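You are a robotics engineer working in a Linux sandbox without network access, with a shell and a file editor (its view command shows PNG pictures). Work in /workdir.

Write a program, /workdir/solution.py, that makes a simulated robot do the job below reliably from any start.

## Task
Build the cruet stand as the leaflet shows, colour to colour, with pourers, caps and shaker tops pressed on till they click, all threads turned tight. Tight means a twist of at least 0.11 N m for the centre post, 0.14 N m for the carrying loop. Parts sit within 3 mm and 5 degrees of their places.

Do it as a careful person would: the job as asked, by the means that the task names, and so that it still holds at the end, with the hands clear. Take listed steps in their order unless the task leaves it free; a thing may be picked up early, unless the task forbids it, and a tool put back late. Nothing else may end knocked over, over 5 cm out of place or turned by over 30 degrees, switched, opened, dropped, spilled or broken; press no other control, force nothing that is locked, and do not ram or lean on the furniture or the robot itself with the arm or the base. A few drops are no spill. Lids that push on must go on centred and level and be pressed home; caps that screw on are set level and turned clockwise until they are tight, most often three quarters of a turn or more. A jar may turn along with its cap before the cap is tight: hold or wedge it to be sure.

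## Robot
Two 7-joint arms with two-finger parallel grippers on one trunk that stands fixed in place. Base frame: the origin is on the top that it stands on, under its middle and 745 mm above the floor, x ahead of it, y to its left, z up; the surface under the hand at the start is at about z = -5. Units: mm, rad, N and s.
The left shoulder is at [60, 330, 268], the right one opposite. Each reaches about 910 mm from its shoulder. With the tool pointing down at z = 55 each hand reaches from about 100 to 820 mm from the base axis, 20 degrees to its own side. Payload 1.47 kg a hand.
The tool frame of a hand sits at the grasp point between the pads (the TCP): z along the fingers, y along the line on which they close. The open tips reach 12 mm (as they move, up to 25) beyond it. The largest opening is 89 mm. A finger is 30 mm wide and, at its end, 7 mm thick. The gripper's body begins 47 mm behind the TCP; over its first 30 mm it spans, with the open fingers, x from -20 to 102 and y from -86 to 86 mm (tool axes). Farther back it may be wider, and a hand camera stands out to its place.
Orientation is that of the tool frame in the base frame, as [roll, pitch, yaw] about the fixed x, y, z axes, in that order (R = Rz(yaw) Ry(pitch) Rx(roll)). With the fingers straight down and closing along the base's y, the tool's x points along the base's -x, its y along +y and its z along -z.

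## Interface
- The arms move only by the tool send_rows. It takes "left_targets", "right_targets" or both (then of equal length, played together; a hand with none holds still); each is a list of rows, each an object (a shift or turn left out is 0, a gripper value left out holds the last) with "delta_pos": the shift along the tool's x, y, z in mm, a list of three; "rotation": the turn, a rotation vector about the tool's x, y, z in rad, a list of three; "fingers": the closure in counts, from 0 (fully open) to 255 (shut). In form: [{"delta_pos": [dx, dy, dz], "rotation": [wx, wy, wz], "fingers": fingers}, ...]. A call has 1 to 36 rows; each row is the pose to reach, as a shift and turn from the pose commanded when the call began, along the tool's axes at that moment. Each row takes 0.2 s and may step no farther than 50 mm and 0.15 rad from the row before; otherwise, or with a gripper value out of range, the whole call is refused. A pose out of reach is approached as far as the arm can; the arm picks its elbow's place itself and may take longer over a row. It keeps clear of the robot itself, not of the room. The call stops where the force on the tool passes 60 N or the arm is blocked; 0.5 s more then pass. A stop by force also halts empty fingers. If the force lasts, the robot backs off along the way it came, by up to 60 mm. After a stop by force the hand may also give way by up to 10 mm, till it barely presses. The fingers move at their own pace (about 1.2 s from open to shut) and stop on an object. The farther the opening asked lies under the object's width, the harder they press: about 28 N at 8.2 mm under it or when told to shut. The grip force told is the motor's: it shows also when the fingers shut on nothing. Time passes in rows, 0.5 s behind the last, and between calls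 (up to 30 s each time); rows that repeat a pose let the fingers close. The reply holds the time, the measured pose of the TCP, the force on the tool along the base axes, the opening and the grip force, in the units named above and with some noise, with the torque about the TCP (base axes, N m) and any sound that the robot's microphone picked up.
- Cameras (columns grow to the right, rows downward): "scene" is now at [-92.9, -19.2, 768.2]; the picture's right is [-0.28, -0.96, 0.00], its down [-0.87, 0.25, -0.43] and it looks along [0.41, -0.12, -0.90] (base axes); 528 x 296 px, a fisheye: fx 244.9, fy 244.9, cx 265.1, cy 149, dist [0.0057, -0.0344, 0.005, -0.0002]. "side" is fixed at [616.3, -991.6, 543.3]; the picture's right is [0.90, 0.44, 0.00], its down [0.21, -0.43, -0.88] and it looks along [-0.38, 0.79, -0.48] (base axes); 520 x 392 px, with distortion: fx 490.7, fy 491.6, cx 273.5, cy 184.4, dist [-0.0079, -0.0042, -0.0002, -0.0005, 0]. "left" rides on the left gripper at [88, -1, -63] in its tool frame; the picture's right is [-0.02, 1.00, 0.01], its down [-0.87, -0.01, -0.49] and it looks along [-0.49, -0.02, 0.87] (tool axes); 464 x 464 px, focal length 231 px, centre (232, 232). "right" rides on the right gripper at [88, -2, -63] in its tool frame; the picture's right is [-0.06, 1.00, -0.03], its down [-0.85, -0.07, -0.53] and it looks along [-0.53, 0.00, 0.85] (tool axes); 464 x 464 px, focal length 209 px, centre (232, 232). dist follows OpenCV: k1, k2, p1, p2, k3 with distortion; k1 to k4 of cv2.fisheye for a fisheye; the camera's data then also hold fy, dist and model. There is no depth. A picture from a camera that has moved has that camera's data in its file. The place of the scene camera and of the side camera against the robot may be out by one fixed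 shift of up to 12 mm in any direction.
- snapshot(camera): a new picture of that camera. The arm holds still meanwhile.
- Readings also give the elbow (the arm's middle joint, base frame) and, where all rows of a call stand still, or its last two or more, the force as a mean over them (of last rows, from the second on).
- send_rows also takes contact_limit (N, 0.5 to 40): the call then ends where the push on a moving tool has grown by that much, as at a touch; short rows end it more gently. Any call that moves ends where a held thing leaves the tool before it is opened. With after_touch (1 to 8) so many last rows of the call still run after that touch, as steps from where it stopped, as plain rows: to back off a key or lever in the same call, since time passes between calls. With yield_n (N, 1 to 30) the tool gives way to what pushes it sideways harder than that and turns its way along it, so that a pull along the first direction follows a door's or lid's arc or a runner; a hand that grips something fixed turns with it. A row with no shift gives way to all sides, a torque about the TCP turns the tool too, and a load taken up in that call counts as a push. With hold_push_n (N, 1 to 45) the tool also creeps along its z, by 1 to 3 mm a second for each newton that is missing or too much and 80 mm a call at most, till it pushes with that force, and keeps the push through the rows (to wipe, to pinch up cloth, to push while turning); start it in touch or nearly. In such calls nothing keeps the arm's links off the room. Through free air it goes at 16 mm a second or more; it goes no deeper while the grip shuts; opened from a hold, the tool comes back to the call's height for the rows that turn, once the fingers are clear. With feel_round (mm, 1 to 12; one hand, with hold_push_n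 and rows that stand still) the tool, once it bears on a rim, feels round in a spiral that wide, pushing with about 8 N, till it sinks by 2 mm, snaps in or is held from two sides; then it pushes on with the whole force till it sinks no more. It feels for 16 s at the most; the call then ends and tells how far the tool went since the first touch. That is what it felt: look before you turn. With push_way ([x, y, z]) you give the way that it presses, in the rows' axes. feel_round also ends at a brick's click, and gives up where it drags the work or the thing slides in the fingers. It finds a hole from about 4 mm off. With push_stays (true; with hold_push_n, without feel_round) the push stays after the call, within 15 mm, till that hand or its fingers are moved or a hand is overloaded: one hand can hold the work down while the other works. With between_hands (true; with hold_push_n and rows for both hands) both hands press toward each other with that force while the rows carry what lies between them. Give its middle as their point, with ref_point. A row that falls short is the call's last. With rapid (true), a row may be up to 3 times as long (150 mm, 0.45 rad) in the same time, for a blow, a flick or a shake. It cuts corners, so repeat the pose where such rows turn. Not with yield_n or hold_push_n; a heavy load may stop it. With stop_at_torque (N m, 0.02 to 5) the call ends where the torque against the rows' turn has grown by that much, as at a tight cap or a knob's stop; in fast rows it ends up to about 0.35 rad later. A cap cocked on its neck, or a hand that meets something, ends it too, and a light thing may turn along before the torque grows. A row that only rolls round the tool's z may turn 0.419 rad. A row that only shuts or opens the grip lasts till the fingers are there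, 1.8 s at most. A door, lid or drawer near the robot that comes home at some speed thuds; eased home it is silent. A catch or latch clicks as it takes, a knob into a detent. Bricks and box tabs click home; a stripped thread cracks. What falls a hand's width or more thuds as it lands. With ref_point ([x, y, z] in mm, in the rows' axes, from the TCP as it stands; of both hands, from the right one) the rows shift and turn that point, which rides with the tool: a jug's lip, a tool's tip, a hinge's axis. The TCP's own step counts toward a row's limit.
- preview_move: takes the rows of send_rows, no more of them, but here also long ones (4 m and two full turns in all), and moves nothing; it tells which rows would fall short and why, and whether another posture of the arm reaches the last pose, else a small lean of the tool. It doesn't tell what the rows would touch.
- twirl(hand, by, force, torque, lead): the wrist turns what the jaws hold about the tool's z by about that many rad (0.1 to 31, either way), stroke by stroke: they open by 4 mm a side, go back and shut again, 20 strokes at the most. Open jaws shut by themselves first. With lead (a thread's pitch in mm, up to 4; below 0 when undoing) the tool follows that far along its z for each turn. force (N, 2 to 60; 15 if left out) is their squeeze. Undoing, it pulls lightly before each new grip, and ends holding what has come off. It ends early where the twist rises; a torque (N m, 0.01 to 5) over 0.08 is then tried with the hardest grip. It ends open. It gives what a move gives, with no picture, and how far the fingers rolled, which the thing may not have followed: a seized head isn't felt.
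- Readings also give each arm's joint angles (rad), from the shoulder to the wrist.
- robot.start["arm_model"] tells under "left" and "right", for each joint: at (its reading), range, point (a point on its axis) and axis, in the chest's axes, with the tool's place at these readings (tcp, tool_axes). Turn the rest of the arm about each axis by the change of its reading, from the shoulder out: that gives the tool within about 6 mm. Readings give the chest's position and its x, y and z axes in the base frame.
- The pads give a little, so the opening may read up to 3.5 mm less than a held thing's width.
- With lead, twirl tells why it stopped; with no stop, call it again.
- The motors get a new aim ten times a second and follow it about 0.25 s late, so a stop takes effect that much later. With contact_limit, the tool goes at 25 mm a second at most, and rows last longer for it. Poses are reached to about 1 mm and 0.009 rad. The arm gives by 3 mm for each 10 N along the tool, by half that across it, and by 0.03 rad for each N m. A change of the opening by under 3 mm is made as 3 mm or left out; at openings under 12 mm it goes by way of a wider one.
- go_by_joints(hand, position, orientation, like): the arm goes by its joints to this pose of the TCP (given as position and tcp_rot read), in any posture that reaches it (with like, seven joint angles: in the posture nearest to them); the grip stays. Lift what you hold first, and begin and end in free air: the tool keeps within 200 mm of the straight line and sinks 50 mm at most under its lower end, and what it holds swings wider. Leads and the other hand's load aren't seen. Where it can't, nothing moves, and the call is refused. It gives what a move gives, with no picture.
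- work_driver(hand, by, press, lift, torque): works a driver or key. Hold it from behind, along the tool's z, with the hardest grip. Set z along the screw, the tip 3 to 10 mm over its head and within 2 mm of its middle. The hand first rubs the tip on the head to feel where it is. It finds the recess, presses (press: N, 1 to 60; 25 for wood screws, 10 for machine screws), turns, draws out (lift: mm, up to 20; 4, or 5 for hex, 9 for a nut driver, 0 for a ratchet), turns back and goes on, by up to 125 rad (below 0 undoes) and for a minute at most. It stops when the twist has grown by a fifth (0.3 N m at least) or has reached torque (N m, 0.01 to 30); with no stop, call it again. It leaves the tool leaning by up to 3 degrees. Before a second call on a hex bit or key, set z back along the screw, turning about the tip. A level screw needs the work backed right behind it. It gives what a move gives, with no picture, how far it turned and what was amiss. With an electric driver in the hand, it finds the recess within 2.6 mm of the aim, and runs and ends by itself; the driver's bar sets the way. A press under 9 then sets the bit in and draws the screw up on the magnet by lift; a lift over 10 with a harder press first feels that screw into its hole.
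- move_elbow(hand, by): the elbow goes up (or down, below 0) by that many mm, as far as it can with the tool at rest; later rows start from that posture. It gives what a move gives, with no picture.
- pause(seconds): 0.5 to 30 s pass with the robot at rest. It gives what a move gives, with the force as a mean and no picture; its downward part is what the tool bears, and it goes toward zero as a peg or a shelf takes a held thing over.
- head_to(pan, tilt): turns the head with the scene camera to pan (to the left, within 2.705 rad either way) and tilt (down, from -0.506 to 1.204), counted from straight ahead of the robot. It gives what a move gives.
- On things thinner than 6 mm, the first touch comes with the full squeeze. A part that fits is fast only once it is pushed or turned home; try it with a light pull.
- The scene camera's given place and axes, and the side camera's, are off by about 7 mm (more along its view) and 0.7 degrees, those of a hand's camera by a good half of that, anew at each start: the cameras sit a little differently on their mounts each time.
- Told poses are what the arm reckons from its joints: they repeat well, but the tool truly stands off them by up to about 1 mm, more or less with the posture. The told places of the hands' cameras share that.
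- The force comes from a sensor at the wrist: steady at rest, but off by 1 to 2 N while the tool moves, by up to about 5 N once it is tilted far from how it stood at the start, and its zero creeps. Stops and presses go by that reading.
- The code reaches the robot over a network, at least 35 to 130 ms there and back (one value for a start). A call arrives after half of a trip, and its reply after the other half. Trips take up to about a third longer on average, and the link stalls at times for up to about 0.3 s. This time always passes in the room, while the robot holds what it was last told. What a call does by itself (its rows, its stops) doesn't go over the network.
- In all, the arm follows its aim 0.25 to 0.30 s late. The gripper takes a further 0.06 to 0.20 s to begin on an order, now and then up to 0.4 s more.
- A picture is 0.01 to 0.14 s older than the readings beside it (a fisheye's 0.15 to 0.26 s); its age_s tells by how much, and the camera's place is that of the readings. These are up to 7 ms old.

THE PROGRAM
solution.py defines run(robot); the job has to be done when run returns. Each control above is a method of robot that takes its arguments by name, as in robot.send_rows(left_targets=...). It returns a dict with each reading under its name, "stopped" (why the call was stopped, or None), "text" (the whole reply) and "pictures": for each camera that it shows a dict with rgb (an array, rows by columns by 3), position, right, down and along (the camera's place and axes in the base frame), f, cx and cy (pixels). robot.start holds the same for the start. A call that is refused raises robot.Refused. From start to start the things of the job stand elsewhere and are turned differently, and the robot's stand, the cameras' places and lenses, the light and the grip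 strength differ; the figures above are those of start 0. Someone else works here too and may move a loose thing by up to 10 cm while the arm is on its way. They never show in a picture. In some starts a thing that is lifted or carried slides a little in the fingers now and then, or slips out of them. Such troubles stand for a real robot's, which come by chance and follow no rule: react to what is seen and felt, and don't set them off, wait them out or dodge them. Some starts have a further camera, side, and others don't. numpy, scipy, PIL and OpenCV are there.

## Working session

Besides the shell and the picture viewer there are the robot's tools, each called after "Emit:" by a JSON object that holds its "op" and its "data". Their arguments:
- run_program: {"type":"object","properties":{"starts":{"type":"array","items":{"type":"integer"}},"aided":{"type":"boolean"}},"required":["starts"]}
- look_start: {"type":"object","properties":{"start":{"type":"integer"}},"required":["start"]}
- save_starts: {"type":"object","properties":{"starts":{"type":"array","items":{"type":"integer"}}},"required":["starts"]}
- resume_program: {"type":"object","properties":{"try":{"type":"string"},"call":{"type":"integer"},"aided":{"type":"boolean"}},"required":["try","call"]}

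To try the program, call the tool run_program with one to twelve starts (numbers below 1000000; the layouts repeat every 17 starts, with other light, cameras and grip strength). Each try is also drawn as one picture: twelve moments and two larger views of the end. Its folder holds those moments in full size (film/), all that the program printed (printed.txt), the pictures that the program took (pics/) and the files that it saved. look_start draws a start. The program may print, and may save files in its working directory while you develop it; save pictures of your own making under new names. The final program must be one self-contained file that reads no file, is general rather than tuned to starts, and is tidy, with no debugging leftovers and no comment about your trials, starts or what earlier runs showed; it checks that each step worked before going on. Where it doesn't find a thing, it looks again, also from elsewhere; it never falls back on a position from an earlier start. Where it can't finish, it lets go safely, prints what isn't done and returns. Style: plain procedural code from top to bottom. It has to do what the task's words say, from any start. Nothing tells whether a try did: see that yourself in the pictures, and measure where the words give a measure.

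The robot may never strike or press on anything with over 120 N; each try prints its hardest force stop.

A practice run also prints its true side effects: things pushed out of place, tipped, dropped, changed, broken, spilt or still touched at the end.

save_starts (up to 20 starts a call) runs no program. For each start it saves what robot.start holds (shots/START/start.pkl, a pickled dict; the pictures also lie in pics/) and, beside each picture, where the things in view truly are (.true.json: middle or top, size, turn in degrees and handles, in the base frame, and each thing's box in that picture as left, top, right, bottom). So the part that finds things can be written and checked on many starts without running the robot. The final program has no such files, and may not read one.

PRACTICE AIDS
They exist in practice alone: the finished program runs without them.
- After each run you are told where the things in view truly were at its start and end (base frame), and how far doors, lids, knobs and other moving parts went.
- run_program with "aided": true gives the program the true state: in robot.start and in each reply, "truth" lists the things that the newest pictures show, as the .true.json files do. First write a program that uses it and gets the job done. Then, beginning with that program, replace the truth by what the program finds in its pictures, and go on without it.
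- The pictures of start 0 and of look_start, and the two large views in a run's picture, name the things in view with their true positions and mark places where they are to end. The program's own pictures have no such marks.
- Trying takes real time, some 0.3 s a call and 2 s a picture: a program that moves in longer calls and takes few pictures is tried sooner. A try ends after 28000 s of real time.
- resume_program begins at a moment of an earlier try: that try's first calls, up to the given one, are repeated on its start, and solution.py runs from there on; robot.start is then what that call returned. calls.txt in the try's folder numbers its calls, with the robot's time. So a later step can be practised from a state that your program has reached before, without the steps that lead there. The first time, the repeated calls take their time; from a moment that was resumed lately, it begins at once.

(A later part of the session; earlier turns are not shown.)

```bash
cd /workdir/dev && cat p3_eye.py p4_shape.py p5_parts.py
```

```text
# ---------------------------------------------------------------- pictures

def camera(view):
    """The place and the axes of a view's camera, corrected by how it sits on its mount."""
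    mount = W['mount'][view['hand']]
    return view['place'] + view['axes'] @ mount[:3], view['axes'] @ Rot.from_rotvec(mount[3:]).as_matrix()


def project(view, X):
    eye, axes = camera(view)
    d = (X - eye) @ axes
    return d[..., :2] / np.maximum(d[..., 2:], 1.0) * view['f'] + view['centre']


def sample(image, pixels):
    """The image's values at the pixels; 0 outside of it."""
    flat = pixels.reshape(-1, 2).astype(np.float32)
    rows = np.pad(flat, ((0, 1000 - len(flat) % 1000), (0, 0))).reshape(-1, 1000, 2)
    values = cv2.remap(image, np.clip(rows, -9, 9000), None, cv2.INTER_LINEAR)
    return values.reshape((-1,) + image.shape[2:])[:len(flat)].reshape(pixels.shape[:-1] + image.shape[2:])


BALL = unit(np.random.default_rng(0).normal(size=(100, 3)))


def cover(view, mask, balls):
    """Clears the mask where the hull of some balls (x, y, z, radius) stands in the picture."""
    eye, axes = camera(view)
    X = (balls[:, None, :3] + balls[:, None, 3:] * BALL).reshape(-1, 3)
    X = X[(X - eye) @ axes[:, 2] > 10]
    if len(X) > 2:
        cv2.fillConvexPoly(mask, cv2.convexHull(project(view, X).astype(np.int32)), 0)


def edge_field(rgb):
    """The edges of a picture as vectors of twice their normal's angle, 1 long where an edge is plain."""
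    level = 8 * (cv2.GaussianBlur(rgb.mean(2), (0, 0), 2)[..., None] + 20)
    gx, gy = cv2.Sobel(rgb, -1, 1, 0) / level, cv2.Sobel(rgb, -1, 0, 1) / level
    field = np.dstack([(gx * gx - gy * gy).mean(2), (2 * gx * gy).mean(2)])
    power = (gx * gx + gy * gy).mean(2)
    return cv2.GaussianBlur(field / (power[..., None] + 0.04 ** 2), (0, 0), 0.7)


def snap(hand):
    """A new view of a hand's camera. Its mask `clear` leaves out what the robot itself hides."""
    reply = W['robot'].snapshot(camera=hand)
    picture = reply['pictures'][hand]
    rgb = cv2.GaussianBlur(np.asarray(picture['rgb'], np.float32), (0, 0), 0.7)
    view = dict(hand=hand, place=np.array(picture['position'], float), f=picture['f'], rgb=rgb,
                axes=Rot.from_matrix(np.c_[picture['right'], picture['down'], picture['along']]).as_matrix(),
                centre=np.array([picture['cx'], picture['cy']]) - 0.5, clear=np.zeros(rgb.shape[:2], np.float32))
    view['clear'][4:-4, 4:-4] = 1
    (p, R), balls = tool_pose(hand), hand_balls(opening(hand))
    for group in (balls[:20], balls[20:40], balls[40:43], balls[43:46], balls[46:64]):
        cover(view, view['clear'], np.c_[group[:, :3] @ R.T + p, 1.25 * group[:, 3] + 1])
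    view['edges'] = edges = edge_field(rgb)
    view['corners'] = cv2.GaussianBlur(np.linalg.norm(edges, axis=2), (0, 0), 6) - np.linalg.norm(cv2.GaussianBlur(edges, (0, 0), 6), axis=2)
    view['albedo'] = rgb / (2 * cv2.medianBlur(rgb.mean(2).astype(np.uint8), 101)[..., None].astype(np.float32) + 1)
    keep(view, picture, reply.get('truth'))  # DEV
    return view


# For each colour: its hue and how far that may stray (degrees), and the saturation at which it begins.
HUES = dict(blue=(220, 25, 0.3), orange=(22, 11, 0.4), green=(132, 25, 0.25), yellow=(46, 11, 0.4), red=(1, 12, 0.4))


def likeness(rgb, colour):
    """How well pixels (1 is white) match a colour, from 0 to 1."""
    hue, saturation, value = cv2.cvtColor(np.float32(rgb).reshape(1, -1, 3), cv2.COLOR_RGB2HSV)[0].T
    if colour == 'black':
        match = np.clip((0.5 - value) / 0.2, 0, 1) * np.clip((0.6 - saturation) / 0.25, 0, 1)
    else:
        middle, stray, least = HUES[colour]
        match = np.exp(-0.5 * (((hue - middle + 180) % 360 - 180) / stray) ** 2) * np.clip((saturation - least) / 0.2, 0, 1)
    return match.reshape(np.shape(rgb)[:-1])


# ---------------------------------------------------------------- shapes

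def solid(profile, at=(0, 0, 0), axis=UP):
    """A turned body. Its profile is a polygon of (radius, height), counterclockwise."""
    profile = np.array(profile, float)
    mask = np.zeros((int(4 * profile[:, 1].max()) + 9, int(4 * profile[:, 0].max()) + 5), np.uint8)
    cv2.fillPoly(mask, [np.round((profile + [0, 1]) * 64).astype(np.int32)], 1, shift=4)
    return dict(profile=profile, at=np.array(at, float), axis=np.array(axis, float), mask=cv2.erode(mask, np.ones((3, 3))) > 0)


def tube(inner, outer, height, **place):
    return solid([(inner, 0), (outer, 0), (outer, height), (inner, height)], **place)


def inside(shape, X):
    hit = np.zeros(X.shape[:-1], bool)
    for s in shape:
        d = X - s['at']
        z = d @ s['axis']
        r = np.sqrt(np.maximum((d * d).sum(-1) - z * z, 0))
        rows, columns = s['mask'].shape
        hit |= s['mask'][np.clip(np.round(4 * z + 4).astype(int), 0, rows - 1), np.minimum(np.round(4 * r).astype(int), columns - 1)]
    return hit


def contours(s, eye):
    """Points on the rims and on the sides of a turned body as seen from eye, with their tangents."""
    a, profile = s['axis'], s['profile']
    height = (eye - s['at']) @ a
    u = eye - s['at'] - height * a + 1e-6
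    distance, u = np.linalg.norm(u), unit(u)
    v = np.cross(a, u)
    sides = np.roll(profile, -1, 0) - profile
    normals = unit(np.c_[sides[:, 1], -sides[:, 0]])
    points, tangents = [], []
    for i, ((r, z), (dr, dz)) in enumerate(zip(profile, sides)):
        angle = (np.arange(int(2 * r)) + 0.5) * 2 * np.pi / max(int(2 * r), 1)
        faces = [(distance * np.cos(angle) - r) * n[0] + (height - z) * n[1] > 0 for n in (normals[i - 1], normals[i])]
        angle = angle[(faces[0] != faces[1]) | (faces[0] & (normals[i - 1] @ normals[i] < 0.5))]
        out = np.cos(angle)[:, None] * u + np.sin(angle)[:, None] * v
        points.append(r * out + z * a)
        tangents.append(np.cross(a, out))
        cosine = (r + (height - z) * dr / dz) / distance if dz and r else 1
        for sign in (-1, 1) if abs(cosine) < 1 else ():
            out = cosine * u + sign * np.sqrt(1 - cosine ** 2) * v
            count = int(np.hypot(dr, dz) / 3 + 0.5)
            t = (np.arange(count)[:, None] + 0.5) / max(count, 1)
            points.append((r + t * dr) * out + (z + t * dz) * a)
            tangents.append(np.tile(unit(dr * out + dz * a), (count, 1)))
    return np.vstack(points) + s['at'], np.vstack(tangents)


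def outline(shape, eye):
    """The edges of a shape that show from eye: points, tangents, and which lie against the background."""
    X, T = (np.vstack(rows) for rows in zip(*(contours(s, eye) for s in shape)))
    ray, steps = unit(eye - X)[:, None], np.r_[1:12, 12:60:2, 60:150:5][:, None]
    shown = ~inside(shape, X[:, None] + ray * steps).any(1)
    X, T, ray = X[shown], T[shown], ray[shown]
    across = 0.8 * unit(np.cross(T, ray[:, 0]))
    behind = [inside(shape, Y[:, None] + ray * np.r_[-steps, [[0]], steps]).any(1) for Y in (X + across, X - across)]
    return X, T, behind[0] != behind[1]


def find_edges(view, image, X, T, reach):
    """For outline points: how a shift moves each across its edge, the way to that edge, and a weight."""
    across = unit(np.cross(T, camera(view)[0] - X))
    pixel = project(view, X)
    normal = unit(project(view, X + 0.1 * T) - pixel) @ [[0, 1], [-1, 0]]
    gain = ((project(view, X + 0.1 * across) - pixel) * normal).sum(1) * 10
    t = np.arange(-reach - 1, reach + 1.01, 0.25)
    values = sample(image, pixel[:, None] + normal[:, None] * t[:, None])
    slope, t = np.linalg.norm(values[:, 6:] - values[:, :-6], axis=2), t[3:-3]
    peak = np.argmax(slope * np.exp(-0.5 * (t / reach) ** 2), 1)
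    top = slope[np.arange(len(X)), peak]
    share = np.maximum(slope - 0.6 * top[:, None], 0) * (np.abs(t - t[peak, None]) < 1.3) + 1e-9
    weight = top ** 2 / (top ** 2 + 100) * (sample(view['clear'], pixel) > 0.99)
    return across * gain[:, None], (share * t).sum(1) / share.sum(1), weight


def fit(shape, p, R, views, spread, grey=1.0, mount_spread=1e-4, reaches=(4, 3, 2, 1.5, 1.5)):
    """Moves a shape till its outline lies on the edges in the views; also gives the share that does.

    spread tells how far it may shift along, and turn about, the base's axes. grey is the weight of
    brightness against colour. With mount_spread 1 the cameras' mounts are fitted along with it."""
    images = [view['rgb'] - (1 - grey) * view['rgb'].mean(2, keepdims=True) for view in views]
    stiffness = 0.25 / np.r_[spread, mount_spread * np.tile([4, 4, 5, 0.008, 0.008, 0.008], 2)] ** 2
    moved, share = np.r_[np.zeros(6), W['mount']['left'], W['mount']['right']] * (mount_spread == 1), 0.0
    for reach in reaches:
        rows, ways, weights, counts = [], [], [], []
        for view, image in zip(views, images):
            eye = camera(view)[0]
            X, T, outer = outline(shape, (eye - p) @ R)
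            X, T = X @ R.T + p, T @ R.T
            shift, way, weight = find_edges(view, image, X, T, reach)
            mounts = [np.hstack([shift @ view['axes'], np.cross(X - eye, shift) @ view['axes']]) * -(view['hand'] == hand) for hand in HANDS]
            rows.append(np.hstack([shift, np.cross(X - p, shift)] + mounts))
            ways.append(way)
            weights.append(weight * np.where(outer, 1, 0.4))
            counts.append(outer & (weight > 0))
        J, way, weight, counted = np.vstack(rows), np.hstack(ways), np.hstack(weights), np.hstack(counts)
        step = np.zeros(18)
        for _ in range(6):
            trust = weight / (1 + ((way - J @ step) / (0.35 * reach)) ** 2)
            step = np.linalg.solve(J.T @ (J * trust[:, None]) + np.diag(stiffness), J.T @ (trust * way) - stiffness * moved)
        moved += step
        p, R, share = p + step[:3], Rot.from_rotvec(step[3:6]).as_matrix() @ R, trust[counted].sum() / (counted.sum() + 10)
        W['mount']['left'] += step[6:12]
        W['mount']['right'] += step[12:]
    return p, R, share


# ---------------------------------------------------------------- the parts

# The wells, counterclockwise round the base. The first lies 30 degrees left of the board's x.
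COLOURS = ('blue', 'black', 'orange', 'green', 'yellow', 'red')
CRUETS, SHAKERS = ('black', 'blue', 'red', 'yellow'), ('green', 'orange')
WELLS = {colour: 60 * heading(np.radians(30 + 60 * k)) for k, colour in enumerate(COLOURS)}
BOTTLES, SMALL = ('cruet', 'shaker'), ('pourer', 'cap', 'top')
LYING, OVER = np.pi / 2, np.pi

# Each kind stands on z = 0 of its own frame. middle: the height of the point that it is sought by;
# rests: its tilt, and that point's height over the ground, in the ways that it can rest;
# paint: the radius and the heights at which it shows its colour; period: the turn after which it looks the same.
KINDS = dict(
    base=dict(shape=[tube(0, 25.4, 0.6, at=WELLS[colour] - 0.6 * UP) for colour in HUES], middle=0, period=2 * np.pi),
    plate=dict(shape=[tube(6.5, 14, 12)] + [tube(21.5, 25.5, 3.5, at=at) for at in WELLS.values()],
               radius=85.5, height=12, middle=6, rests=[(0, 14), (0, 7)], period=np.pi / 3, bulk=[(85.5, 0, 4), (14, 4, 12)]),
    cruet=dict(shape=[solid([(0, 0), (19.7, 0), (19.7, 74), (10.5, 88), (10.5, 102), (7.5, 102), (7.5, 88), (0, 88)])],
               radius=20, height=102, middle=70, rests=[(0, 70), (LYING, 20)], paint=(20, 40, 58),
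               bulk=[(20, 0, 77), (15.5, 77, 85), (10.5, 85, 102)]),
    shaker=dict(shape=[solid([(0, 0), (20, 0), (20, 67), (17.5, 70), (17.5, 78), (13.5, 78), (13.5, 68), (0, 68)])],
                radius=20, height=78, middle=65, rests=[(0, 65), (LYING, 20)], paint=(20, 38, 57)),
    top=dict(shape=[solid([(0, 9), (18, 9), (18, 0), (21.3, 0), (21.3, 11), (18.5, 13), (0, 13)])],
             radius=21.3, height=13, middle=6.5, rests=[(0, 6.5)], paint=(12, 13, 13)),
    loop=dict(shape=[tube(0, 12.5, 17), solid([(17 + 3 * np.cos(a), 3 + 3 * np.sin(a)) for a in np.arange(8) * np.pi / 4],
                                             at=(-3, 0, 36.5), axis=(1, 0, 0))],
              radius=20, height=57, middle=17, rests=[(1.815, 12), (0, 17)], period=np.pi, bulk=[(12.5, 0, 20), (20, 20, 57)]),
    post=dict(shape=[solid([(0, 0), (13.5, 0), (13.5, 4), (9, 4), (9, 33), (6, 33), (6, 133), (3, 133), (3, 143), (0, 143)])],
              radius=13.5, height=143, middle=30, rests=[(0, 30), (1.63, 11.7)], bulk=[(13.5, 0, 4), (9, 4, 33), (6, 33, 143)]),
    sleeve=dict(shape=[tube(6.7, 11.5, 89)], radius=11.5, height=89, middle=80, rests=[(0, 80), (LYING, 11.5)]),
    pourer=dict(shape=[solid([(0, 0), (6, 0), (7, 2), (7, 10), (12.3, 10), (12.3, 20), (3.7, 20), (3.7, 31), (2.3, 39), (0, 39)])],
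                radius=12.3, height=39, middle=15, rests=[(LYING, 12.3), (0, 15)], paint=(10, 14, 16),
                bulk=[(7, 0, 10), (12.3, 10, 20), (4, 20, 39)]),
    cap=dict(shape=[solid([(0, 19), (4.2, 19), (4.2, 2.5), (6.2, 0), (9.1, 0), (9.35, 21.3), (7.8, 22.8), (0, 22.8)])],
             radius=9.5, height=23, middle=11.5, rests=[(LYING, 9.5), (0, 11.5), (OVER, 11.5)], paint=(8, 8, 15)))

PARTS = ['post', 'plate', 'sleeve', 'loop'] + [f'{colour} {kind}' for kind, colours in (
    ('cruet', CRUETS), ('shaker', SHAKERS), ('pourer', CRUETS), ('cap', CRUETS), ('top', SHAKERS)) for colour in colours]


def kind_of(name):
    return name.split()[-1]


def colour_of(name):
    return name.split()[0]


def middle_of(name):
    part = W['parts'][name]
    return part['p'] + KINDS[kind_of(name)]['middle'] * part['R'][:, 2]


def part_blocks(name):
    part, kind = W['parts'][name], KINDS[kind_of(name)]
    return [block(part['p'] + (low + high) / 2 * part['R'][:, 2], [0, 0, (high - low) / 2], radius, part['R'])
            for radius, low, high in kind.get('bulk', [(kind['radius'], 0, kind['height'])])]


def part_balls(name):
    """Balls round a part, in its own frame."""
    kind = KINDS[kind_of(name)]
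    if name == 'plate':
        return np.array([[*(r * heading(a) + 4 * UP), 12] for r in (40, 76) for a in np.arange(0, 6.2, 17 / r)])
    return np.array([[0, 0, z, kind['radius'] + 2] for z in np.linspace(6, kind['height'] - 6, int(kind['height'] / 12))])


# ---------------------------------------------------------------- the board

BOARD_TOP, BOARD_THICKNESS = -16.6, 8.0


def on_board(X):
    """Points given in the board's frame, whose origin is the base's middle at the height of the wells' rims."""
    p, R = W['board']
    return np.asarray(X, float) @ R.T + p


def board_block(low, high, radius=0.0):
    low, high = np.array(low, float), np.array(high, float)
    return block(on_board((low + high) / 2 + BOARD_TOP * UP), (high - low) / 2, radius, W['board'][1])


def ground(X):
    """The points of the board or of the table under X."""
    top = W['board'][0][2] + BOARD_TOP
    X = X * [1, 1, 0] + top * UP
    return X - BOARD_THICKNESS * UP * (block_distance(board_block([-132, -451, -8], [234, 451, 0]), X) > 0.5)[..., None]


def grid(middle, half_x, half_y, step):
    x, y = (np.arange(-(half // step), half // step + 1) * step for half in (half_x, half_y))
    return np.stack(np.meshgrid(x, y, 0.0, indexing='ij'), -1)[:, :, 0] + middle


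# ---------------------------------------------------------------- finding parts in pictures

@lru_cache(maxsize=None)
def sketch(kind, toward):
    """Some points of a kind's outline as seen from a direction, and second ones a little along its edges."""
    X, T, outer = outline(KINDS[kind]['shape'], KINDS[kind]['middle'] * UP + 280 * unit(toward))
    order = np.r_[np.arange(len(X)), np.flatnonzero(outer)]
    pick = order[np.linspace(0, len(order) - 1, 40 if kind in SMALL else 70).astype(int)]
    return np.stack([X[pick], X[pick] + 0.3 * T[pick]])


def match(kind, middles, R, views):
    """How well a kind's outline lies on the views' edges, for many places of its middle."""
    total, weight = np.zeros(len(middles)), np.full(len(middles), 0.1)
    for view in views:
        toward = (camera(view)[0] - middles) @ R
        worth = sample(np.maximum(view['clear'], kind in ('base', 'plate')), project(view, middles))
        worth = worth * np.minimum(250 ** 2 / (toward ** 2).sum(1), 2)
        near = worth > 0.25
        if not near.any():
            continue
        toward, spin = unit(toward[near]), 1.0
        if 'period' not in KINDS[kind]:
            spin = np.exp(1j * bearing(toward.T))[:, None, None]
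            toward = np.c_[np.hypot(toward[:, 0], toward[:, 1]), 0 * toward[:, 1], toward[:, 2]]
        steps = np.round(toward * (4 if 'period' in KINDS[kind] else 16))
        _, first, which = np.unique(steps @ [1, 40, 1600], return_index=True, return_inverse=True)
        X = np.stack([sketch(kind, tuple(steps[i])) for i in first])[which]
        flat = (X[..., 0] + 1j * X[..., 1]) * spin
        X = np.stack([flat.real, flat.imag, X[..., 2] - KINDS[kind]['middle']], -1)
        pixels = project(view, (X.reshape(-1, 3) @ R.T).reshape(X.shape) + middles[near, None, None])
        dx, dy = np.moveaxis(pixels[:, 1] - pixels[:, 0], -1, 0)
        (cosine, sine), clear = np.moveaxis(sample(view['edges'], pixels[:, 0]), -1, 0), sample(view['clear'], pixels[:, 0])
        total[near] -= worth[near] * (clear * (cosine * (dx * dx - dy * dy) + sine * 2 * dx * dy) / (dx * dx + dy * dy + 1e-12)).mean(1)
        weight[near] += worth[near] * clear.mean(1)
    return total / weight


def promise(name, X, views):
    """How much the views suggest a part's middle at each point, by colour or by a wealth of edges."""
    total, weight = 0, 0.3
    for view in views:
        pixels = project(view, X)
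        worth = sample(view['clear'], pixels) * np.minimum(400 ** 2 / ((X - camera(view)[0]) ** 2).sum(1), 3)
        if kind_of(name) in SMALL:
            cue = cv2.GaussianBlur(likeness(view['albedo'], colour_of(name)), (0, 0), 2.5) * np.sqrt(view['corners'] + 0.01)
        elif kind_of(name) in BOTTLES:
            cue = cv2.GaussianBlur(np.minimum(view['albedo'].min(2), 0.8), (0, 0), 4)
        else:
            cue = view['corners']
        total, weight = total + worth * np.sqrt(sample(cue, pixels).clip(0)), weight + worth
    return total / weight


def tint(kind, p, R, views):
    """The colour of a part in a pose, with 1 for white."""
    radius, low, high = KINDS[kind]['paint']
    total, weight = np.full(3, 1e-4), 1e-4
    for view in views:
        toward = camera(view)[0] - p - high * R[:, 2]
        side = unit(toward) - (unit(toward) @ R[:, 2]) * R[:, 2]
        ring = p + radius * np.array([turn(R[:, 2], a) @ unit(side) for a in np.linspace(-0.9, 0.9, 7)])
        pixels = project(view, ring + np.linspace(low, high, 7)[:, None, None] * R[:, 2])
        worth, colours = 1e5 * sample(view['clear'], pixels).min() / (toward @ toward), sample(view['albedo'], pixels)
        if kind in BOTTLES:
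            # A label is judged against the white body under it, and by its darker parts, which bear no print.
            below = project(view, ring + 24 * R[:, 2])
            colours = (colours / (sample(view['albedo'], below) + 0.01)).reshape(-1, 3)
            colours = colours[np.argsort(colours.min(1))[:25]]
            worth *= (side @ side) ** 2 * sample(view['clear'], below).min()
        total, weight = total + worth * np.median(colours.reshape(-1, 3), 0), weight + worth
    return total / weight


def merit(name, p, R, views):
    """How well the views show a part in a pose, by its outline and its colour."""
    kind = kind_of(name)
    score = match(kind, p[None] + KINDS[kind]['middle'] * R[:, 2], R, views)[0]
    if 'paint' in KINDS[kind]:
        score *= 0.4 + 0.6 * min(1, 2 * likeness(tint(kind, p, R, views), colour_of(name)))
    return score


def best_poses(name, middles, axes, views, count):
    """The distinct poses, of all with these middles and axes, in which a part matches best: (merit, p, R)."""
    kind, best = kind_of(name), []
    scores = np.array([match(kind, middles, R, views) for R in axes])
    while len(best) < count and scores.max() > -1:
        k, i = np.unravel_index(scores.argmax(), scores.shape)
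        p = middles[i] - KINDS[kind]['middle'] * axes[k][:, 2]
        best.append((merit(name, p, axes[k], views), p, axes[k]))
        scores[:, np.linalg.norm(middles - middles[i], axis=1) < 18] = -1
    return best


def search(name, places, views, count=3):
    """The poses in which a part matches best, resting over any of the places: (merit, p, R), best first."""
    kind, info, found = kind_of(name), KINDS[kind_of(name)], []
    for tilt, height in info['rests']:
        middles = ground(places) + height * UP
        if len(middles) > 400:
            middles = middles[np.argsort(-promise(name, middles, views))[:250 if kind in SMALL else 1500]]
        period = 2 * np.pi if np.sin(tilt) > 0.3 else info.get('period', 0.01)
        step = 8 / max(info['radius'], info['middle'], info['height'] - info['middle'], 24)
        axes = [turn(UP, yaw) @ turn([0, 1, 0], tilt) for yaw in np.linspace(0, period, int(period / step) + 1, endpoint=False)]
        found = sorted(found + best_poses(name, middles, axes, views, count), key=lambda f: -f[0])
        if info['height'] > 50 and found[0][0] > 0.38:
            break
    return found[:count]


def block_balls(b):
    """Points whose hull is a block."""
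    ring = np.array([heading(a) for a in np.arange(0.2, 6.28, 0.39)])
    X = np.vstack([np.sign(ring) * b['half'] + b['radius'] * ring + z * UP for z in (-b['half'][2], b['half'][2])])
    return np.c_[X @ b['axes'].T + b['middle'], np.full(len(X), 2.0)]


def without(views, blocks):
    """Copies of the views in which the blocks are masked out."""
    views = [dict(view, clear=view['clear'].copy()) for view in views]
    for view in views:
        for b in blocks:
            cover(view, view['clear'], block_balls(b))
    return views
```

```bash
cd /workdir/dev && cat p6_survey.py
```

```text
# ---------------------------------------------------------------- what stands around

def ground_blocks():
    """The table and the board, with the board's nests, pegs and strips."""
    blocks = [board_block([-900, -900, -100], [900, 900, -BOARD_THICKNESS]), board_block([-132, -451, -20], [234, 451, 0]),
              board_block([62, 289, 0], [218, 301, 8]), board_block([115, 199, 0], [165, 211, 8])]
    blocks += [board_block([x, y, 0], [x, y, 9], 13) for x, y in ((-75, 255), (-75, 190), (-70, -270), (-70, -335))]
    return blocks + [board_block([x, y, 0], [x, y, 15], 5) for x, y in ((55, -145), (140, 265))]


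def standing_blocks(but=()):
    """All that stands on the table or beside it, but for some parts."""
    held = [grip['name'] for grip in W['held'].values()]
    parts = [b for name in W['parts'] if name not in but and name not in held for b in part_blocks(name)]
    return robot_blocks() + W['fixtures'] + [block(W['base'][0] - 10 * UP, [0, 0, 10], 92)] + parts


def obstacles(but=()):
    if 'board' not in W:
        return robot_blocks() + [block([400, 0, 0], [600, 900, 170])]
    walls = [board_block([-1500, 750, -800], [1500, 900, 1500]), block([-500, 0, 0], [120, 2000, 1500])]
    return ground_blocks() + standing_blocks(but) + walls + W['unseen']


def held_balls(hand):
    if hand not in W['held']:
        return np.zeros((0, 4))
    grip = W['held'][hand]
    balls = part_balls(grip['name'])
    return np.c_[balls[:, :3] @ grip['R'].T + grip['p'], balls[:, 3]]


# ---------------------------------------------------------------- looking

CAMERA_AT, CAMERA_RAY = np.array([88.0, 0, -63]), np.array([-np.sin(0.35), 0, np.cos(0.35)])


def nearer_hand(X):
    return 'left' if X[1] > 0 else 'right'


def look(hand, target, distance, wish, but=()):
    """A view of a point from about a distance, or None. wish(way to the camera, tool axes) rates the poses."""
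    if not park(other_hand(hand)):
        return None
    R = np.array([tool_axes(yaw, tilt) for tilt in (-0.75, -0.55, -0.35, -0.15, 0.1, 0.35, 0.7, 0.95, 1.15)
                  for yaw in np.arange(12) * np.pi / 6] * 3)
    farther = np.repeat([1, 1.25, 1.6], len(R) // 3)
    way = -R @ CAMERA_RAY
    p = target + distance * farther[:, None] * way - R @ CAMERA_AT
    blocks = obstacles()
    gap = tool_gaps(p, R, np.vstack([hand_balls(89), held_balls(hand), [45, 0, -30, 30], [0, 0, -15, 25]]), blocks).min(1)
    sight = gaps(target + way[:, None] * np.linspace(25, distance, 14)[:, None], np.zeros(14), standing_blocks(but)).min(1)
    cost = wish(way, R) + 5 * (farther - 1) + 0.3 * np.clip(12 - sight, 0, 16) + np.where(gap > 18, 0, np.inf)
    for some in np.array_split(np.argsort(cost)[:np.isfinite(cost).sum()], [30, 100]):
        if len(some):
            q, strain = find_postures(hand, p[some, None], R[some, None], blocks)
            total = cost[some] + strain + 0.4 * np.abs(q - joints(hand)).max(1)
            for k in np.argsort(total)[:3]:
                if np.isfinite(total[k]) and travel(hand, q[k]):
                    set_opening(hand, opening(hand) if hand in W['held'] else 89)
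                    return snap(hand)
    return None


def look_round(hand, target, distance, count, but=(), slant=0.6, views=()):
    """Adds views of a point, each from a new direction, slant off the vertical."""
    views = list(views)
    for _ in range(count):
        had = [unit(camera(view)[0] - target) for view in views]
        view = look(hand, target, distance, lambda way, R: 8 * (np.arccos(way[:, 2].clip(0, 1)) - slant) ** 2
                    + sum(12 * np.maximum(way @ other - 0.6, 0) for other in had), but)
        views += [view] if view else []
    return views


# ---------------------------------------------------------------- the survey

RIMS = KINDS['base']['shape']


def blend(X, views, cue):
    """The mean over the views of a cue (a function of a view's pixels) at each point."""
    total, weight = 0, 0.3
    for view in views:
        pixels = project(view, X)
        clear = sample(view['clear'], pixels)
        total, weight = total + clear * cue(sample(view['rgb'], pixels) / (2 * np.median(view['rgb'][::8, ::8]))), weight + clear
    return total / weight


def find_base(views):
    """The base's rough pose, from the colours of its wells: (score, p, R)."""
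    X, best = grid([380, 0, 18], 400, 600, 4), (0, None, None)
    maps = {colour: blend(X, views, lambda rgb: likeness(rgb, colour)) for colour in HUES}
    spots = {colour: cv2.GaussianBlur(m, (0, 0), 3) - cv2.GaussianBlur(m, (0, 0), 9) for colour, m in maps.items()}
    for yaw in np.arange(0, 6.28, 0.08):
        R = turn(UP, yaw)
        score = sum(np.sqrt(np.roll(spots[c], -np.round(R @ WELLS[c] / 4)[:2].astype(int), (0, 1)).clip(0)) for c in HUES)
        if score.max() > best[0]:
            best = (score.max(), X.reshape(-1, 3)[score.argmax()], R)
    return best


def calibrate():
    """Finds the base, and from many views of it how each camera sits on its hand. Gives those views."""
    views, score = [], 0
    for roll in (1.5, 0.0, -1.5):
        for hand, inward in zip(HANDS, (-roll, roll)) if score < 2.4 else ():
            q = np.r_[W['park'][hand][:6], inward]
            if travel(hand, q) or park(other_hand(hand)) and travel(hand, q):
                views.append(snap(hand))
                score, p, R = find_base(views)
    log('base', score, p)  # DEV
    if score < 1.8:
        return []
    W['board'] = W['base'] = fit(RIMS, p, R, views, [20, 20, 3, 1e-4, 1e-4, 0.3], 0.1, 1, (5, 4, 3, 2))[:2]
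    W['unseen'] = [board_block([-250, -700, 0], [400, 700, 150]), board_block([340, -350, 0], [600, 350, 240])]
    choose_parks(p[1])
    for hand in HANDS:
        ahead = bearing(p - W['arm'][hand]['point'][0])
        for yaw, tilt, distance in ((2.1, -0.35, 250), (0.5, -0.35, 250), (0.3, 0.95, 330), (-1.0, 0.35, 270), (-2.1, -0.35, 250)):
            wanted = tool_axes(ahead + yaw, tilt)
            view = look(hand, W['base'][0], distance, lambda way, R: 6 * (3 - (R * wanted).sum((1, 2))))
            views += [view] if view else []
    p, R, share = fit(RIMS, *W['base'], views, [20, 20, 10, 1e-4, 1e-4, 0.3], 0.1, 1, (9, 7, 5, 3, 2, 1.5, 1.5))
    log('calibrated', p, np.degrees(bearing(R[:, 0])), share, *[W['mount'][h] * [1, 1, 1, 200, 200, 200] for h in HANDS])  # DEV
    W['board'] = W['base'] = (p, R)
    return views if share > 0.3 else []


def find_fixtures(views):
    """The leaflet, which leans back behind the board, and any other large pale thing on the table."""
    slope = turn([0, 1, 0], -np.radians(50))
    sheet = on_board(grid([70, 0, 0], 60, 480, 4) @ slope.T + [253, 0, BOARD_TOP - BOARD_THICKNESS])
    pale = blend(sheet, views, lambda rgb: rgb.min(-1) / (rgb.max(-1) + 0.01) * np.minimum(rgb.min(-1), 0.6)).mean(0)
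    y = 4 * np.convolve(pale, np.ones(105), 'same').argmax() - 480
    middle = slope @ [150, 0, -35] + [253, y, BOARD_TOP - BOARD_THICKNESS]
    W['fixtures'] = [block(on_board(middle), [152, 214, 38], 0, W['board'][1] @ slope), board_block([380, y - 214, -8], [470, y + 214, 130])]
    places = grid([50, -30, BOARD_TOP + 10], 330, 650, 8)
    pale = blend(on_board(places), without(views, standing_blocks()), lambda rgb: (rgb[..., 1] > 0.58) & (rgb[..., 0] > 0.92 * rgb[..., 1]))
    pale = (cv2.blur(np.float32(pale), (7, 7)) > 0.75) & (ground(on_board(places))[..., 2] < W['board'][0][2] + BOARD_TOP - 1)
    count, labels = cv2.connectedComponents(pale.astype(np.uint8))
    for X in (places[labels == label] for label in range(1, count)):
        if len(X) > 25:
            W['fixtures'].append(board_block([*X.min(0)[:2], -8], [*X.max(0)[:2], 25]))
            log('pale', X.min(0), X.max(0))  # DEV
    log('leaflet', y)  # DEV


def free_places(places, but=()):
    places = places.reshape(-1, 3)
    for b in standing_blocks(but):
        places = places[block_distance(b, ground(places) + 10 * UP) > 4]
    return places


def find_parts(names, places, views):
    """Looks for parts over the places; what is found hides no false match for the next."""
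    for kind in ('plate', 'shaker', 'cruet', 'top', 'cap', 'pourer', 'loop', 'post', 'sleeve'):
        for name in (name for name in names if kind_of(name) == kind):
            found = search(name, free_places(places), without(views, standing_blocks()), 6 if kind in BOTTLES else 3)
            score, p, R = found[0]
            log('found', name, score, p, R[:, 2], [round(f[0], 2) for f in found[1:]])  # DEV
            if score > 0.1:
                W['parts'][name] = dict(p=p, R=R)


def scan_table():
    views = []
    for x, y in ((150, -220), (170, -450), (-110, -470), (-150, -200), (-150, 200), (-110, 450), (150, 450), (150, 220)):
        target = on_board([x, y, BOARD_TOP])
        for hand in (nearer_hand(target), other_hand(nearer_hand(target))):
            view = look(hand, target, 290, lambda way, R: 20 * (1 - way[:, 2]))
            if view:
                views.append(view)
                break
    return views


def table_places():
    return on_board(grid([40, -20, 0], 340, 640, 3.5))


def survey():
    views = calibrate()
    if not views:
        return False
    views += scan_table()
    W['board'] = W['base'] = fit(RIMS, *W['base'], views, [20, 20, 10, 1e-4, 1e-4, 0.3], 0.1, 1, (2, 1.5, 1.5))[:2]
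    log('calibrated', W['base'][0], *[W['mount'][h] * [1, 1, 1, 200, 200, 200] for h in HANDS])  # DEV
    find_fixtures(views)
    find_parts(PARTS, table_places(), views[2:])
    W['unseen'] = []
    for hand in (other_hand(nearer_hand(W['base'][0])), nearer_hand(W['base'][0])):
        views += look_round(hand, W['base'][0], 140, 2)
    W['board'] = W['base'] = fit(RIMS, *W['base'], without(views, [b for name in W['parts'] for b in part_blocks(name)]), [20, 20, 10, 1e-4, 1e-4, 0.3], 0.1, 1, (3, 2, 1.5, 1.5))[:2]
    log('calibrated', W['base'][0], *[W['mount'][h] * [1, 1, 1, 200, 200, 200] for h in HANDS])  # DEV
    return True
```

```bash
cd /workdir/dev && cat p7_grip.py
```

```text
# ---------------------------------------------------------------- planning a grip

# For each kind: the height at which it is taken, its width there, how far the tips go past that point,
# and the tool's leans against its axis (degrees; below 0 the camera's side is lowered) with their costs.
SMALL_LEANS = {0: 0, -20: 0, -35: 0.5, -45: 0, -60: 0.7, -75: 2.5, 60: 2, 75: 2.5, 90: 4}
BOTTLE_LEANS = {-20: 0, -30: 0.3, -45: 1, -60: 3, 60: 3, 75: 4}
GRIPS = dict(post=(106, 12, 20, {0: 0, -45: 5, -60: 6}), plate=(2, 29.2, 6.5, {0: 0, -10: 3}),
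             sleeve=(72, 23, 14, {0: 0, -20: 0.7, 20: 0.7, -45: 3, -60: 4}),
             loop=(11, 25, 3.5, {-45: 0.3, -52: 0, -60: 0, -68: 1.5, -76: 4}),
             cruet=(64, 39.4, 13, BOTTLE_LEANS), shaker=(57, 40, 12, BOTTLE_LEANS),
             pourer=(17, 24.6, 8, SMALL_LEANS), cap=(16, 19, 7, SMALL_LEANS), top=(7, 42.6, 6, {-15: 0, -20: 0.5, -27: 2}))


def way_back(kind):
    """How far the tool has to stand back from its grip to be clear of the part."""
    height, _, depth, _ = GRIPS[kind]
    return 35 if kind == 'loop' else max(35, KINDS[kind]['height'] - height + depth + 14)


def path_gaps(p, R, width, blocks):
    """The least free space of the fingers and of the rest of the hand on paths (paths x places) of the tool."""
    gap = tool_gaps(p.reshape(-1, 3), np.repeat(R, p.shape[1], 0), hand_balls(width), blocks).reshape(*p.shape[:2], -1).min(1)
    return gap[:, :FINGER_BALLS].min(1), gap[:, FINGER_BALLS:].min(1)


def gap_cost(fingers, body):
    return np.where((fingers > 0.5) & (body > 3), 0.4 * np.maximum(6 - fingers, 0) + 0.2 * np.maximum(15 - body, 0), np.inf)


def reach_cost(hand, p, R, cost, most):
    """Adds the arm's cost to those of the cheapest paths; gives the postures at their starts, too."""
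    q, total = np.zeros((len(p), 7)), np.full(len(p), np.inf)
    some = np.argsort(cost)[:min(most, np.isfinite(cost).sum())]
    if len(some):
        q[some], total[some] = find_postures(hand, p[some], np.repeat(R[some, None], p.shape[1], 1), obstacles())
    return q, total + cost


def ways_to_take(name, skew):
    """Grips that are free to take a part as it rests: paths of the tool (approach, grip, lifted), axes, openings, costs.

    skew turns the grips about the upright; a quarter turn takes a lying part by its ends."""
    kind, part, info = kind_of(name), W['parts'][name], KINDS[kind_of(name)]
    height, width, depth, leans = GRIPS[kind]
    frame, rows = part['R'], []
    if 'period' not in info:
        frame = turn(UP, bearing(frame[:, 2])) @ turn([0, 1, 0], np.arccos(np.clip(frame[2, 2], -1, 1)))
    if skew or frame[2, 2] < -0.7:
        height = info['height'] / 2 if kind in SMALL else height
        width = np.cos(skew) * width + abs(np.sin(skew)) * (info['height'] if abs(skew) > 1 else 25)
    if frame[2, 2] < -0.7:
        leans = {-135: 1, 135: 0, 150: 0.5}
    for lean, cost in leans.items():
        for spin in np.arange(0, 6.28, info.get('period', np.pi / 12)):
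            R = turn(UP, skew) @ frame @ tool_axes(spin, np.radians(lean))
            # The plate is taken through two neighbouring rings; upright, the hand has the hub on its camera's side.
            point = height * UP + (52 if lean else -52) * (kind == 'plate') * heading(spin)
            on_pad = [14 * R[2, 0] * R[2, 2] * (kind in SMALL or kind == 'loop'), 0, tip_reach(width) - depth]
            if R[2, 2] < -0.45 and abs(R[2, 1]) < 0.55:
                rows.append((part['p'] + frame @ point - R @ on_pad, R, cost + 6 * abs(R[2, 1]), lean))
    at, R, cost, lean = (np.array(column * 2) for column in zip(*rows))
    play = np.repeat([12.0, 7.0], len(rows))
    p = at[:, None] + np.stack([-way_back(kind) * R[:, :, 2], -12 * R[:, :, 2], 0 * at, 0 * at + 40 * UP], 1)
    for half in (play == 12, play == 7):
        low = half.copy()
        for _ in range(9):
            low[low] = np.minimum(*(path_gaps(p[low, 2:3], R[low], width + extra, ground_blocks())[0] for extra in (0, play[half][0]))) < 1.5
            if not low.any():
                break
            p[low] += UP
        short = (p[half, 2, 2] - at[half, 2]) * -R[half, 2, 2] / max(depth, 6)
        fingers, body = path_gaps(p[half], R[half], width + play[half][0], standing_blocks([name]))
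        body = np.minimum(body, path_gaps(p[half], R[half], width + play[half][0], obstacles([name]))[1])
        cost[half] += gap_cost(fingers, body) + np.where(low[half] | (short > 0.65), np.inf, 6 * short ** 2)
    for missed_p, missed_R in W['missed']:
        cost += 5 * (np.linalg.norm(at - missed_p, axis=1) < 20) * np.exp(4 * ((R * missed_R).sum((1, 2)) - 3))
    return p, R, width + play, cost + 1.5 * (play == 7), lean


def grip_on(name, p, R):
    """How a part sits in the hand once the fingers shut on it in a pose: the pads square it and centre it."""
    kind, part = kind_of(name), W['parts'][name]
    axis = R.T @ part['R'][:, 2]
    by_ends = abs(axis[1]) > 0.8
    height, width = (KINDS[kind]['height'] / 2, KINDS[kind]['height']) if by_ends else GRIPS[kind][:2]
    axes = Rot.from_rotvec(np.cross(axis, unit(axis * ([0, 1, 0] if by_ends else [1, 0, 1])))).as_matrix() @ R.T @ part['R']
    return dict(name=name, p=((part['p'] - p) @ R + height * axis) * [1, 0, 1] - height * axes[:, 2], R=axes, width=width)


def ways_to_put(hand, grip, goals, rise):
    """For goals (p, R) of a gripped part: the postures rise above them, and the costs."""
    R = np.array([goal_R @ grip['R'].T for _, goal_R in goals])
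    at = np.array([goal_p for goal_p, _ in goals]) - R @ grip['p']
    p = np.stack([at + rise * UP, at + rise / 2 * UP, at, at - way_back(kind_of(grip['name'])) * R[:, :, 2]], 1)
    fingers, body = path_gaps(p, R, grip['width'] + 8, obstacles([grip['name']]))
    drop = np.array([goal_p[2] - goals[0][0][2] for goal_p, _ in goals])
    return reach_cost(hand, p, R, gap_cost(fingers, body) + 0.45 * drop, 24)


def plan_grip(name, hands, goals, rise, skews=(0,)):
    """The cheapest way to take a part such that the same hand can set it to one of the goals."""
    best = dict(hand=hands[0], cost=np.inf)
    for skew in skews:
        if best['cost'] < 7:
            break
        p, R, width, cost, lean = ways_to_take(name, skew)
        for hand in hands:
            q, total = reach_cost(hand, p, R, cost + 1.0 * (hand != hands[0]) + 2 * (skew != 0) + 2 * (abs(skew) > 1), 48)
            for k in sorted((np.argmin(np.where(lean == value, total, np.inf)) for value in set(lean[np.isfinite(total)])), key=total.item):
                if total[k] < best['cost']:
                    whole = total[k] + ways_to_put(hand, grip_on(name, p[k, 2], R[k]), goals, rise)[1].min()
                    if whole < best['cost']:
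                        best = dict(hand=hand, path=p[k], R=R[k], q=q[k], width=width[k], cost=whole)
                        best['note'] = (hand, int(lean[k]), round(skew, 1), round(float(cost[k]), 1), round(float(total[k]), 1), round(float(whole), 1))  # DEV
    log('grip', name, best.get('note'), best.get('q'))  # DEV
    return best


def spare_goals(name, goals, rise):
    """Poses in which a part rests on a free spot of the board, from where it is easily taken to the goals."""
    info, part, best = KINDS[kind_of(name)], W['parts'][name], (np.inf, None)
    tilt, height = info['rests'][0]
    places = on_board(grid([50, 0, BOARD_TOP + height], 130, 400, 25)).reshape(-1, 3)
    room = np.min([block_distance(b, places) + (60 if b['half'][2] < 14 and b['radius'] < 30 else 0)
                   for b in standing_blocks([name]) + ground_blocks()[2:]], axis=0)
    worth = np.minimum(room, 125) - 0.06 * np.linalg.norm(places - [400, 0, 0], axis=1)
    for _ in range(3):
        place = places[worth.argmax()]
        worth[np.linalg.norm(places - place, axis=1) < 90] = -np.inf
        hands = (nearer_hand(place), other_hand(nearer_hand(place)))
        for yaw in bearing(W['arm'][hands[0]]['point'][0] - place) + np.array([0, 0.9, -0.9, 1.8, -1.8]):
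            if best[0] > 5:
                R = turn(UP, yaw) @ turn([0, 1, 0], tilt)
                W['parts'][name] = dict(p=place - info['middle'] * R[:, 2], R=R)
                best = min(best, (plan_grip(name, hands, goals, rise)['cost'], W['parts'][name]), key=lambda b: b[0])
    W['parts'][name] = part
    drops = () if best[1] is None else (1, 4, 7, 11) if kind_of(name) in SMALL else (1,)
    return [goal for drop in drops for goal in upright_goals(best[1]['p'] + drop * UP, info.get('period', np.pi / 12), best[1]['R'])]


def upright_goals(p, period=np.pi / 12, R=np.eye(3)):
    return [(p, R @ turn(UP, yaw)) for yaw in np.arange(0, 6.28, period)]


# ---------------------------------------------------------------- measuring and taking

def fit_part(name, p, R, views):
    """Refines a part's pose. One that rests on a flat foot or a straight side is kept at its tilt."""
    kind = kind_of(name)
    tilt = dict(plate=0.2, pourer=0.2, loop=0.2).get(kind, 0.002)
    grey = 0.3 if kind in SMALL and colour_of(name) != 'black' else 1.0
    return fit(KINDS[kind]['shape'], p, R, views, [8, 8, 0.6 + 20 * tilt, tilt, tilt, 0.3], grey)


def hole_shows(p, R, views):
    """How much plainer a dark hole shows at a cap's lower end than at its upper one."""
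    ring, total = np.array([R @ heading(a) for a in np.arange(12) * np.pi / 6]), 0
    for z, sign in ((0, 1), (KINDS['cap']['height'], -1)):
        end = p + z * R[:, 2]
        facing = [-sign * R[:, 2] @ unit(camera(view)[0] - end) for view in views]
        view = views[np.argmax(facing)]
        inner, outer = (np.median(sample(view['rgb'], project(view, end + r * ring)).max(1)) + 3 for r in (2, 6.3))
        total += sign * (np.log(outer / inner) if max(facing) > 0.35 else 0.2)
        log('   end', z, max(facing), inner, outer)  # DEV
    return total


def measure(hand, name):
    """Looks at a part from close by and corrects its pose. False if it isn't where it was."""
    kind, middle, axis = kind_of(name), middle_of(name), W['parts'][name]['R'][:, 2]
    distance = dict(plate=230, post=230, cruet=180, shaker=170, sleeve=160).get(kind, 150)
    ends = (1, -1) if kind == 'cap' and abs(axis[2]) < 0.7 else ()
    views = [look(hand, middle, 105, lambda way, R: 25 * (1 - way @ unit(end * axis + 0.6 * UP)), [name]) for end in ends]
    views = [view for view in views if view]
    views = look_round(hand, middle, distance, 2 + (kind in ('post', 'cap')) - len(views), [name], views=views)
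    if not views:
        return False
    score, p, R = search(name, grid(middle, 14, 14, 1.5).reshape(-1, 3), views, 1)[0]
    p, R, share = fit_part(name, p, R, views)
    if kind == 'cap' and hole_shows(p, R, views) < 0:
        p, R, share = fit_part(name, p + KINDS[kind]['height'] * R[:, 2], R * [1, -1, -1], views)
    log('measured', name, score, merit(name, p, R, views), share, p, R[:, 2], p + KINDS[kind]['middle'] * R[:, 2] - middle, [v['n'] for v in views])  # DEV
    if merit(name, p, R, views) < 0.3:
        return False
    W['parts'][name] = dict(p=p, R=R)
    return True


def find_again(name):
    """Looks for a part that isn't where it was: first round that place, then zone by zone all over the table."""
    last = ground(middle_of(name) if name in W['parts'] else W['base'][0])
    zones = on_board(grid([30, -30, BOARD_TOP], 220, 500, 220)).reshape(-1, 3)
    for middle in [last] + sorted(zones, key=lambda zone: np.linalg.norm(zone - last)):
        W['parts'].pop(name, None)
        W['unseen'] = [block(middle, [0, 0, KINDS[kind_of(name)]['height']], 400)]
        views = look_round(nearer_hand(middle), middle, 230, 3, slant=0.35)
        W['unseen'] = []
        for score, p, R in search(name, free_places(grid(middle, 180, 180, 3)), without(views, standing_blocks()), 6)[:2] if views else ():
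            log('again', name, middle, score, p)  # DEV
            W['parts'][name] = dict(p=p, R=R)
            if score > 0.2 and measure(nearer_hand(p), name):
                return True
    W['parts'].pop(name, None)
    return False


def holds(hand):
    return abs(opening(hand) + 1 - W['held'][hand]['width']) < 4.5


def take(name, plan):
    """Picks a part up as planned. False if it has gone, or if the grip fails."""
    hand, part, (above, _, at, lifted) = plan['hand'], W['parts'][name], plan['path']
    set_opening(hand, plan['width'])
    if not (park(other_hand(hand)) and travel(hand, plan['q'])):
        return False
    score = best_poses(name, grid(middle_of(name), 4, 4, 1).reshape(-1, 3), [part['R']], [snap(hand)], 1)[0][0]
    log('still there', name, score)  # DEV
    if score < 0.2:
        return False
    if feel_to(hand, at, plan['R'], 5) < 3:
        set_opening(hand, 0)
        W['held'][hand] = grip_on(name, *tool_pose(hand))
        if holds(hand):
            check_grip(hand)  # DEV
            slide(hand, lifted, step=20)
        if holds(hand):
            return True
        del W['held'][hand]
        set_opening(hand, plan['width'] + 6)
    W['missed'].append((at, plan['R']))
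    slide(hand, above, step=20)
    return False


def check_grip(hand):
    """Looks how the part sits in the fingers."""
    grip, view, (p, R) = W['held'][hand], snap(hand), tool_pose(hand)
    name, kind = grip['name'], kind_of(grip['name'])
    own = [dict(view, place=(view['place'] - p) @ R, axes=R.T @ view['axes'])]
    p1, R1, share = fit(KINDS[kind]['shape'], grip['p'], grip['R'], own, [3, 1, 3, 0.01, 0.1, 0.01])
    log('in hand', name, p1 - grip['p'], np.degrees(np.cross(grip['R'][:, 2], R1[:, 2])), share, merit(name, grip['p'], grip['R'], own), merit(name, p1, R1, own))  # DEV
    return view


def held_pose(hand):
    p, R = tool_pose(hand)
    return p + R @ W['held'][hand]['p'], R @ W['held'][hand]['R']


def bring(hand, goals, rise):
    """Carries the held part to rise above the best of the goals. Gives that goal, or None."""
    q, cost = ways_to_put(hand, W['held'][hand], goals, rise)
    for k in np.argsort(cost)[:4]:
        if np.isfinite(cost[k]) and holds(hand) and travel(hand, q[k]) and holds(hand):
            return goals[k]
    return None


def tool_for(hand, p, R):
    """The tool's pose that puts the held part in a pose."""
    axes = R @ W['held'][hand]['R'].T
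    return p - axes @ W['held'][hand]['p'], axes


def let_go(hand):
    """Opens the fingers a little and draws them off the part."""
    p, R = held_pose(hand)
    grip = W['held'].pop(hand)
    W['parts'][grip['name']] = dict(p=p, R=R)
    draw_off(hand, grip['width'] + 8, way_back(kind_of(grip['name'])))


def put_down(hand, goals):
    """Sets the held part down at the best of the goals, or else under the hand."""
    goal = bring(hand, goals, 30) if goals else None
    if holds(hand):
        p, R = tool_for(hand, *goal) if goal else (ground(tool_pose(hand)[0]), tool_pose(hand)[1])
        feel_to(hand, p - UP, R, 4, 3.0)
    let_go(hand)


def draw_off(hand, width, way):
    set_opening(hand, width)
    p, R = W['aim'][hand]
    slide(hand, p - way * R[:, 2], step=20)
```

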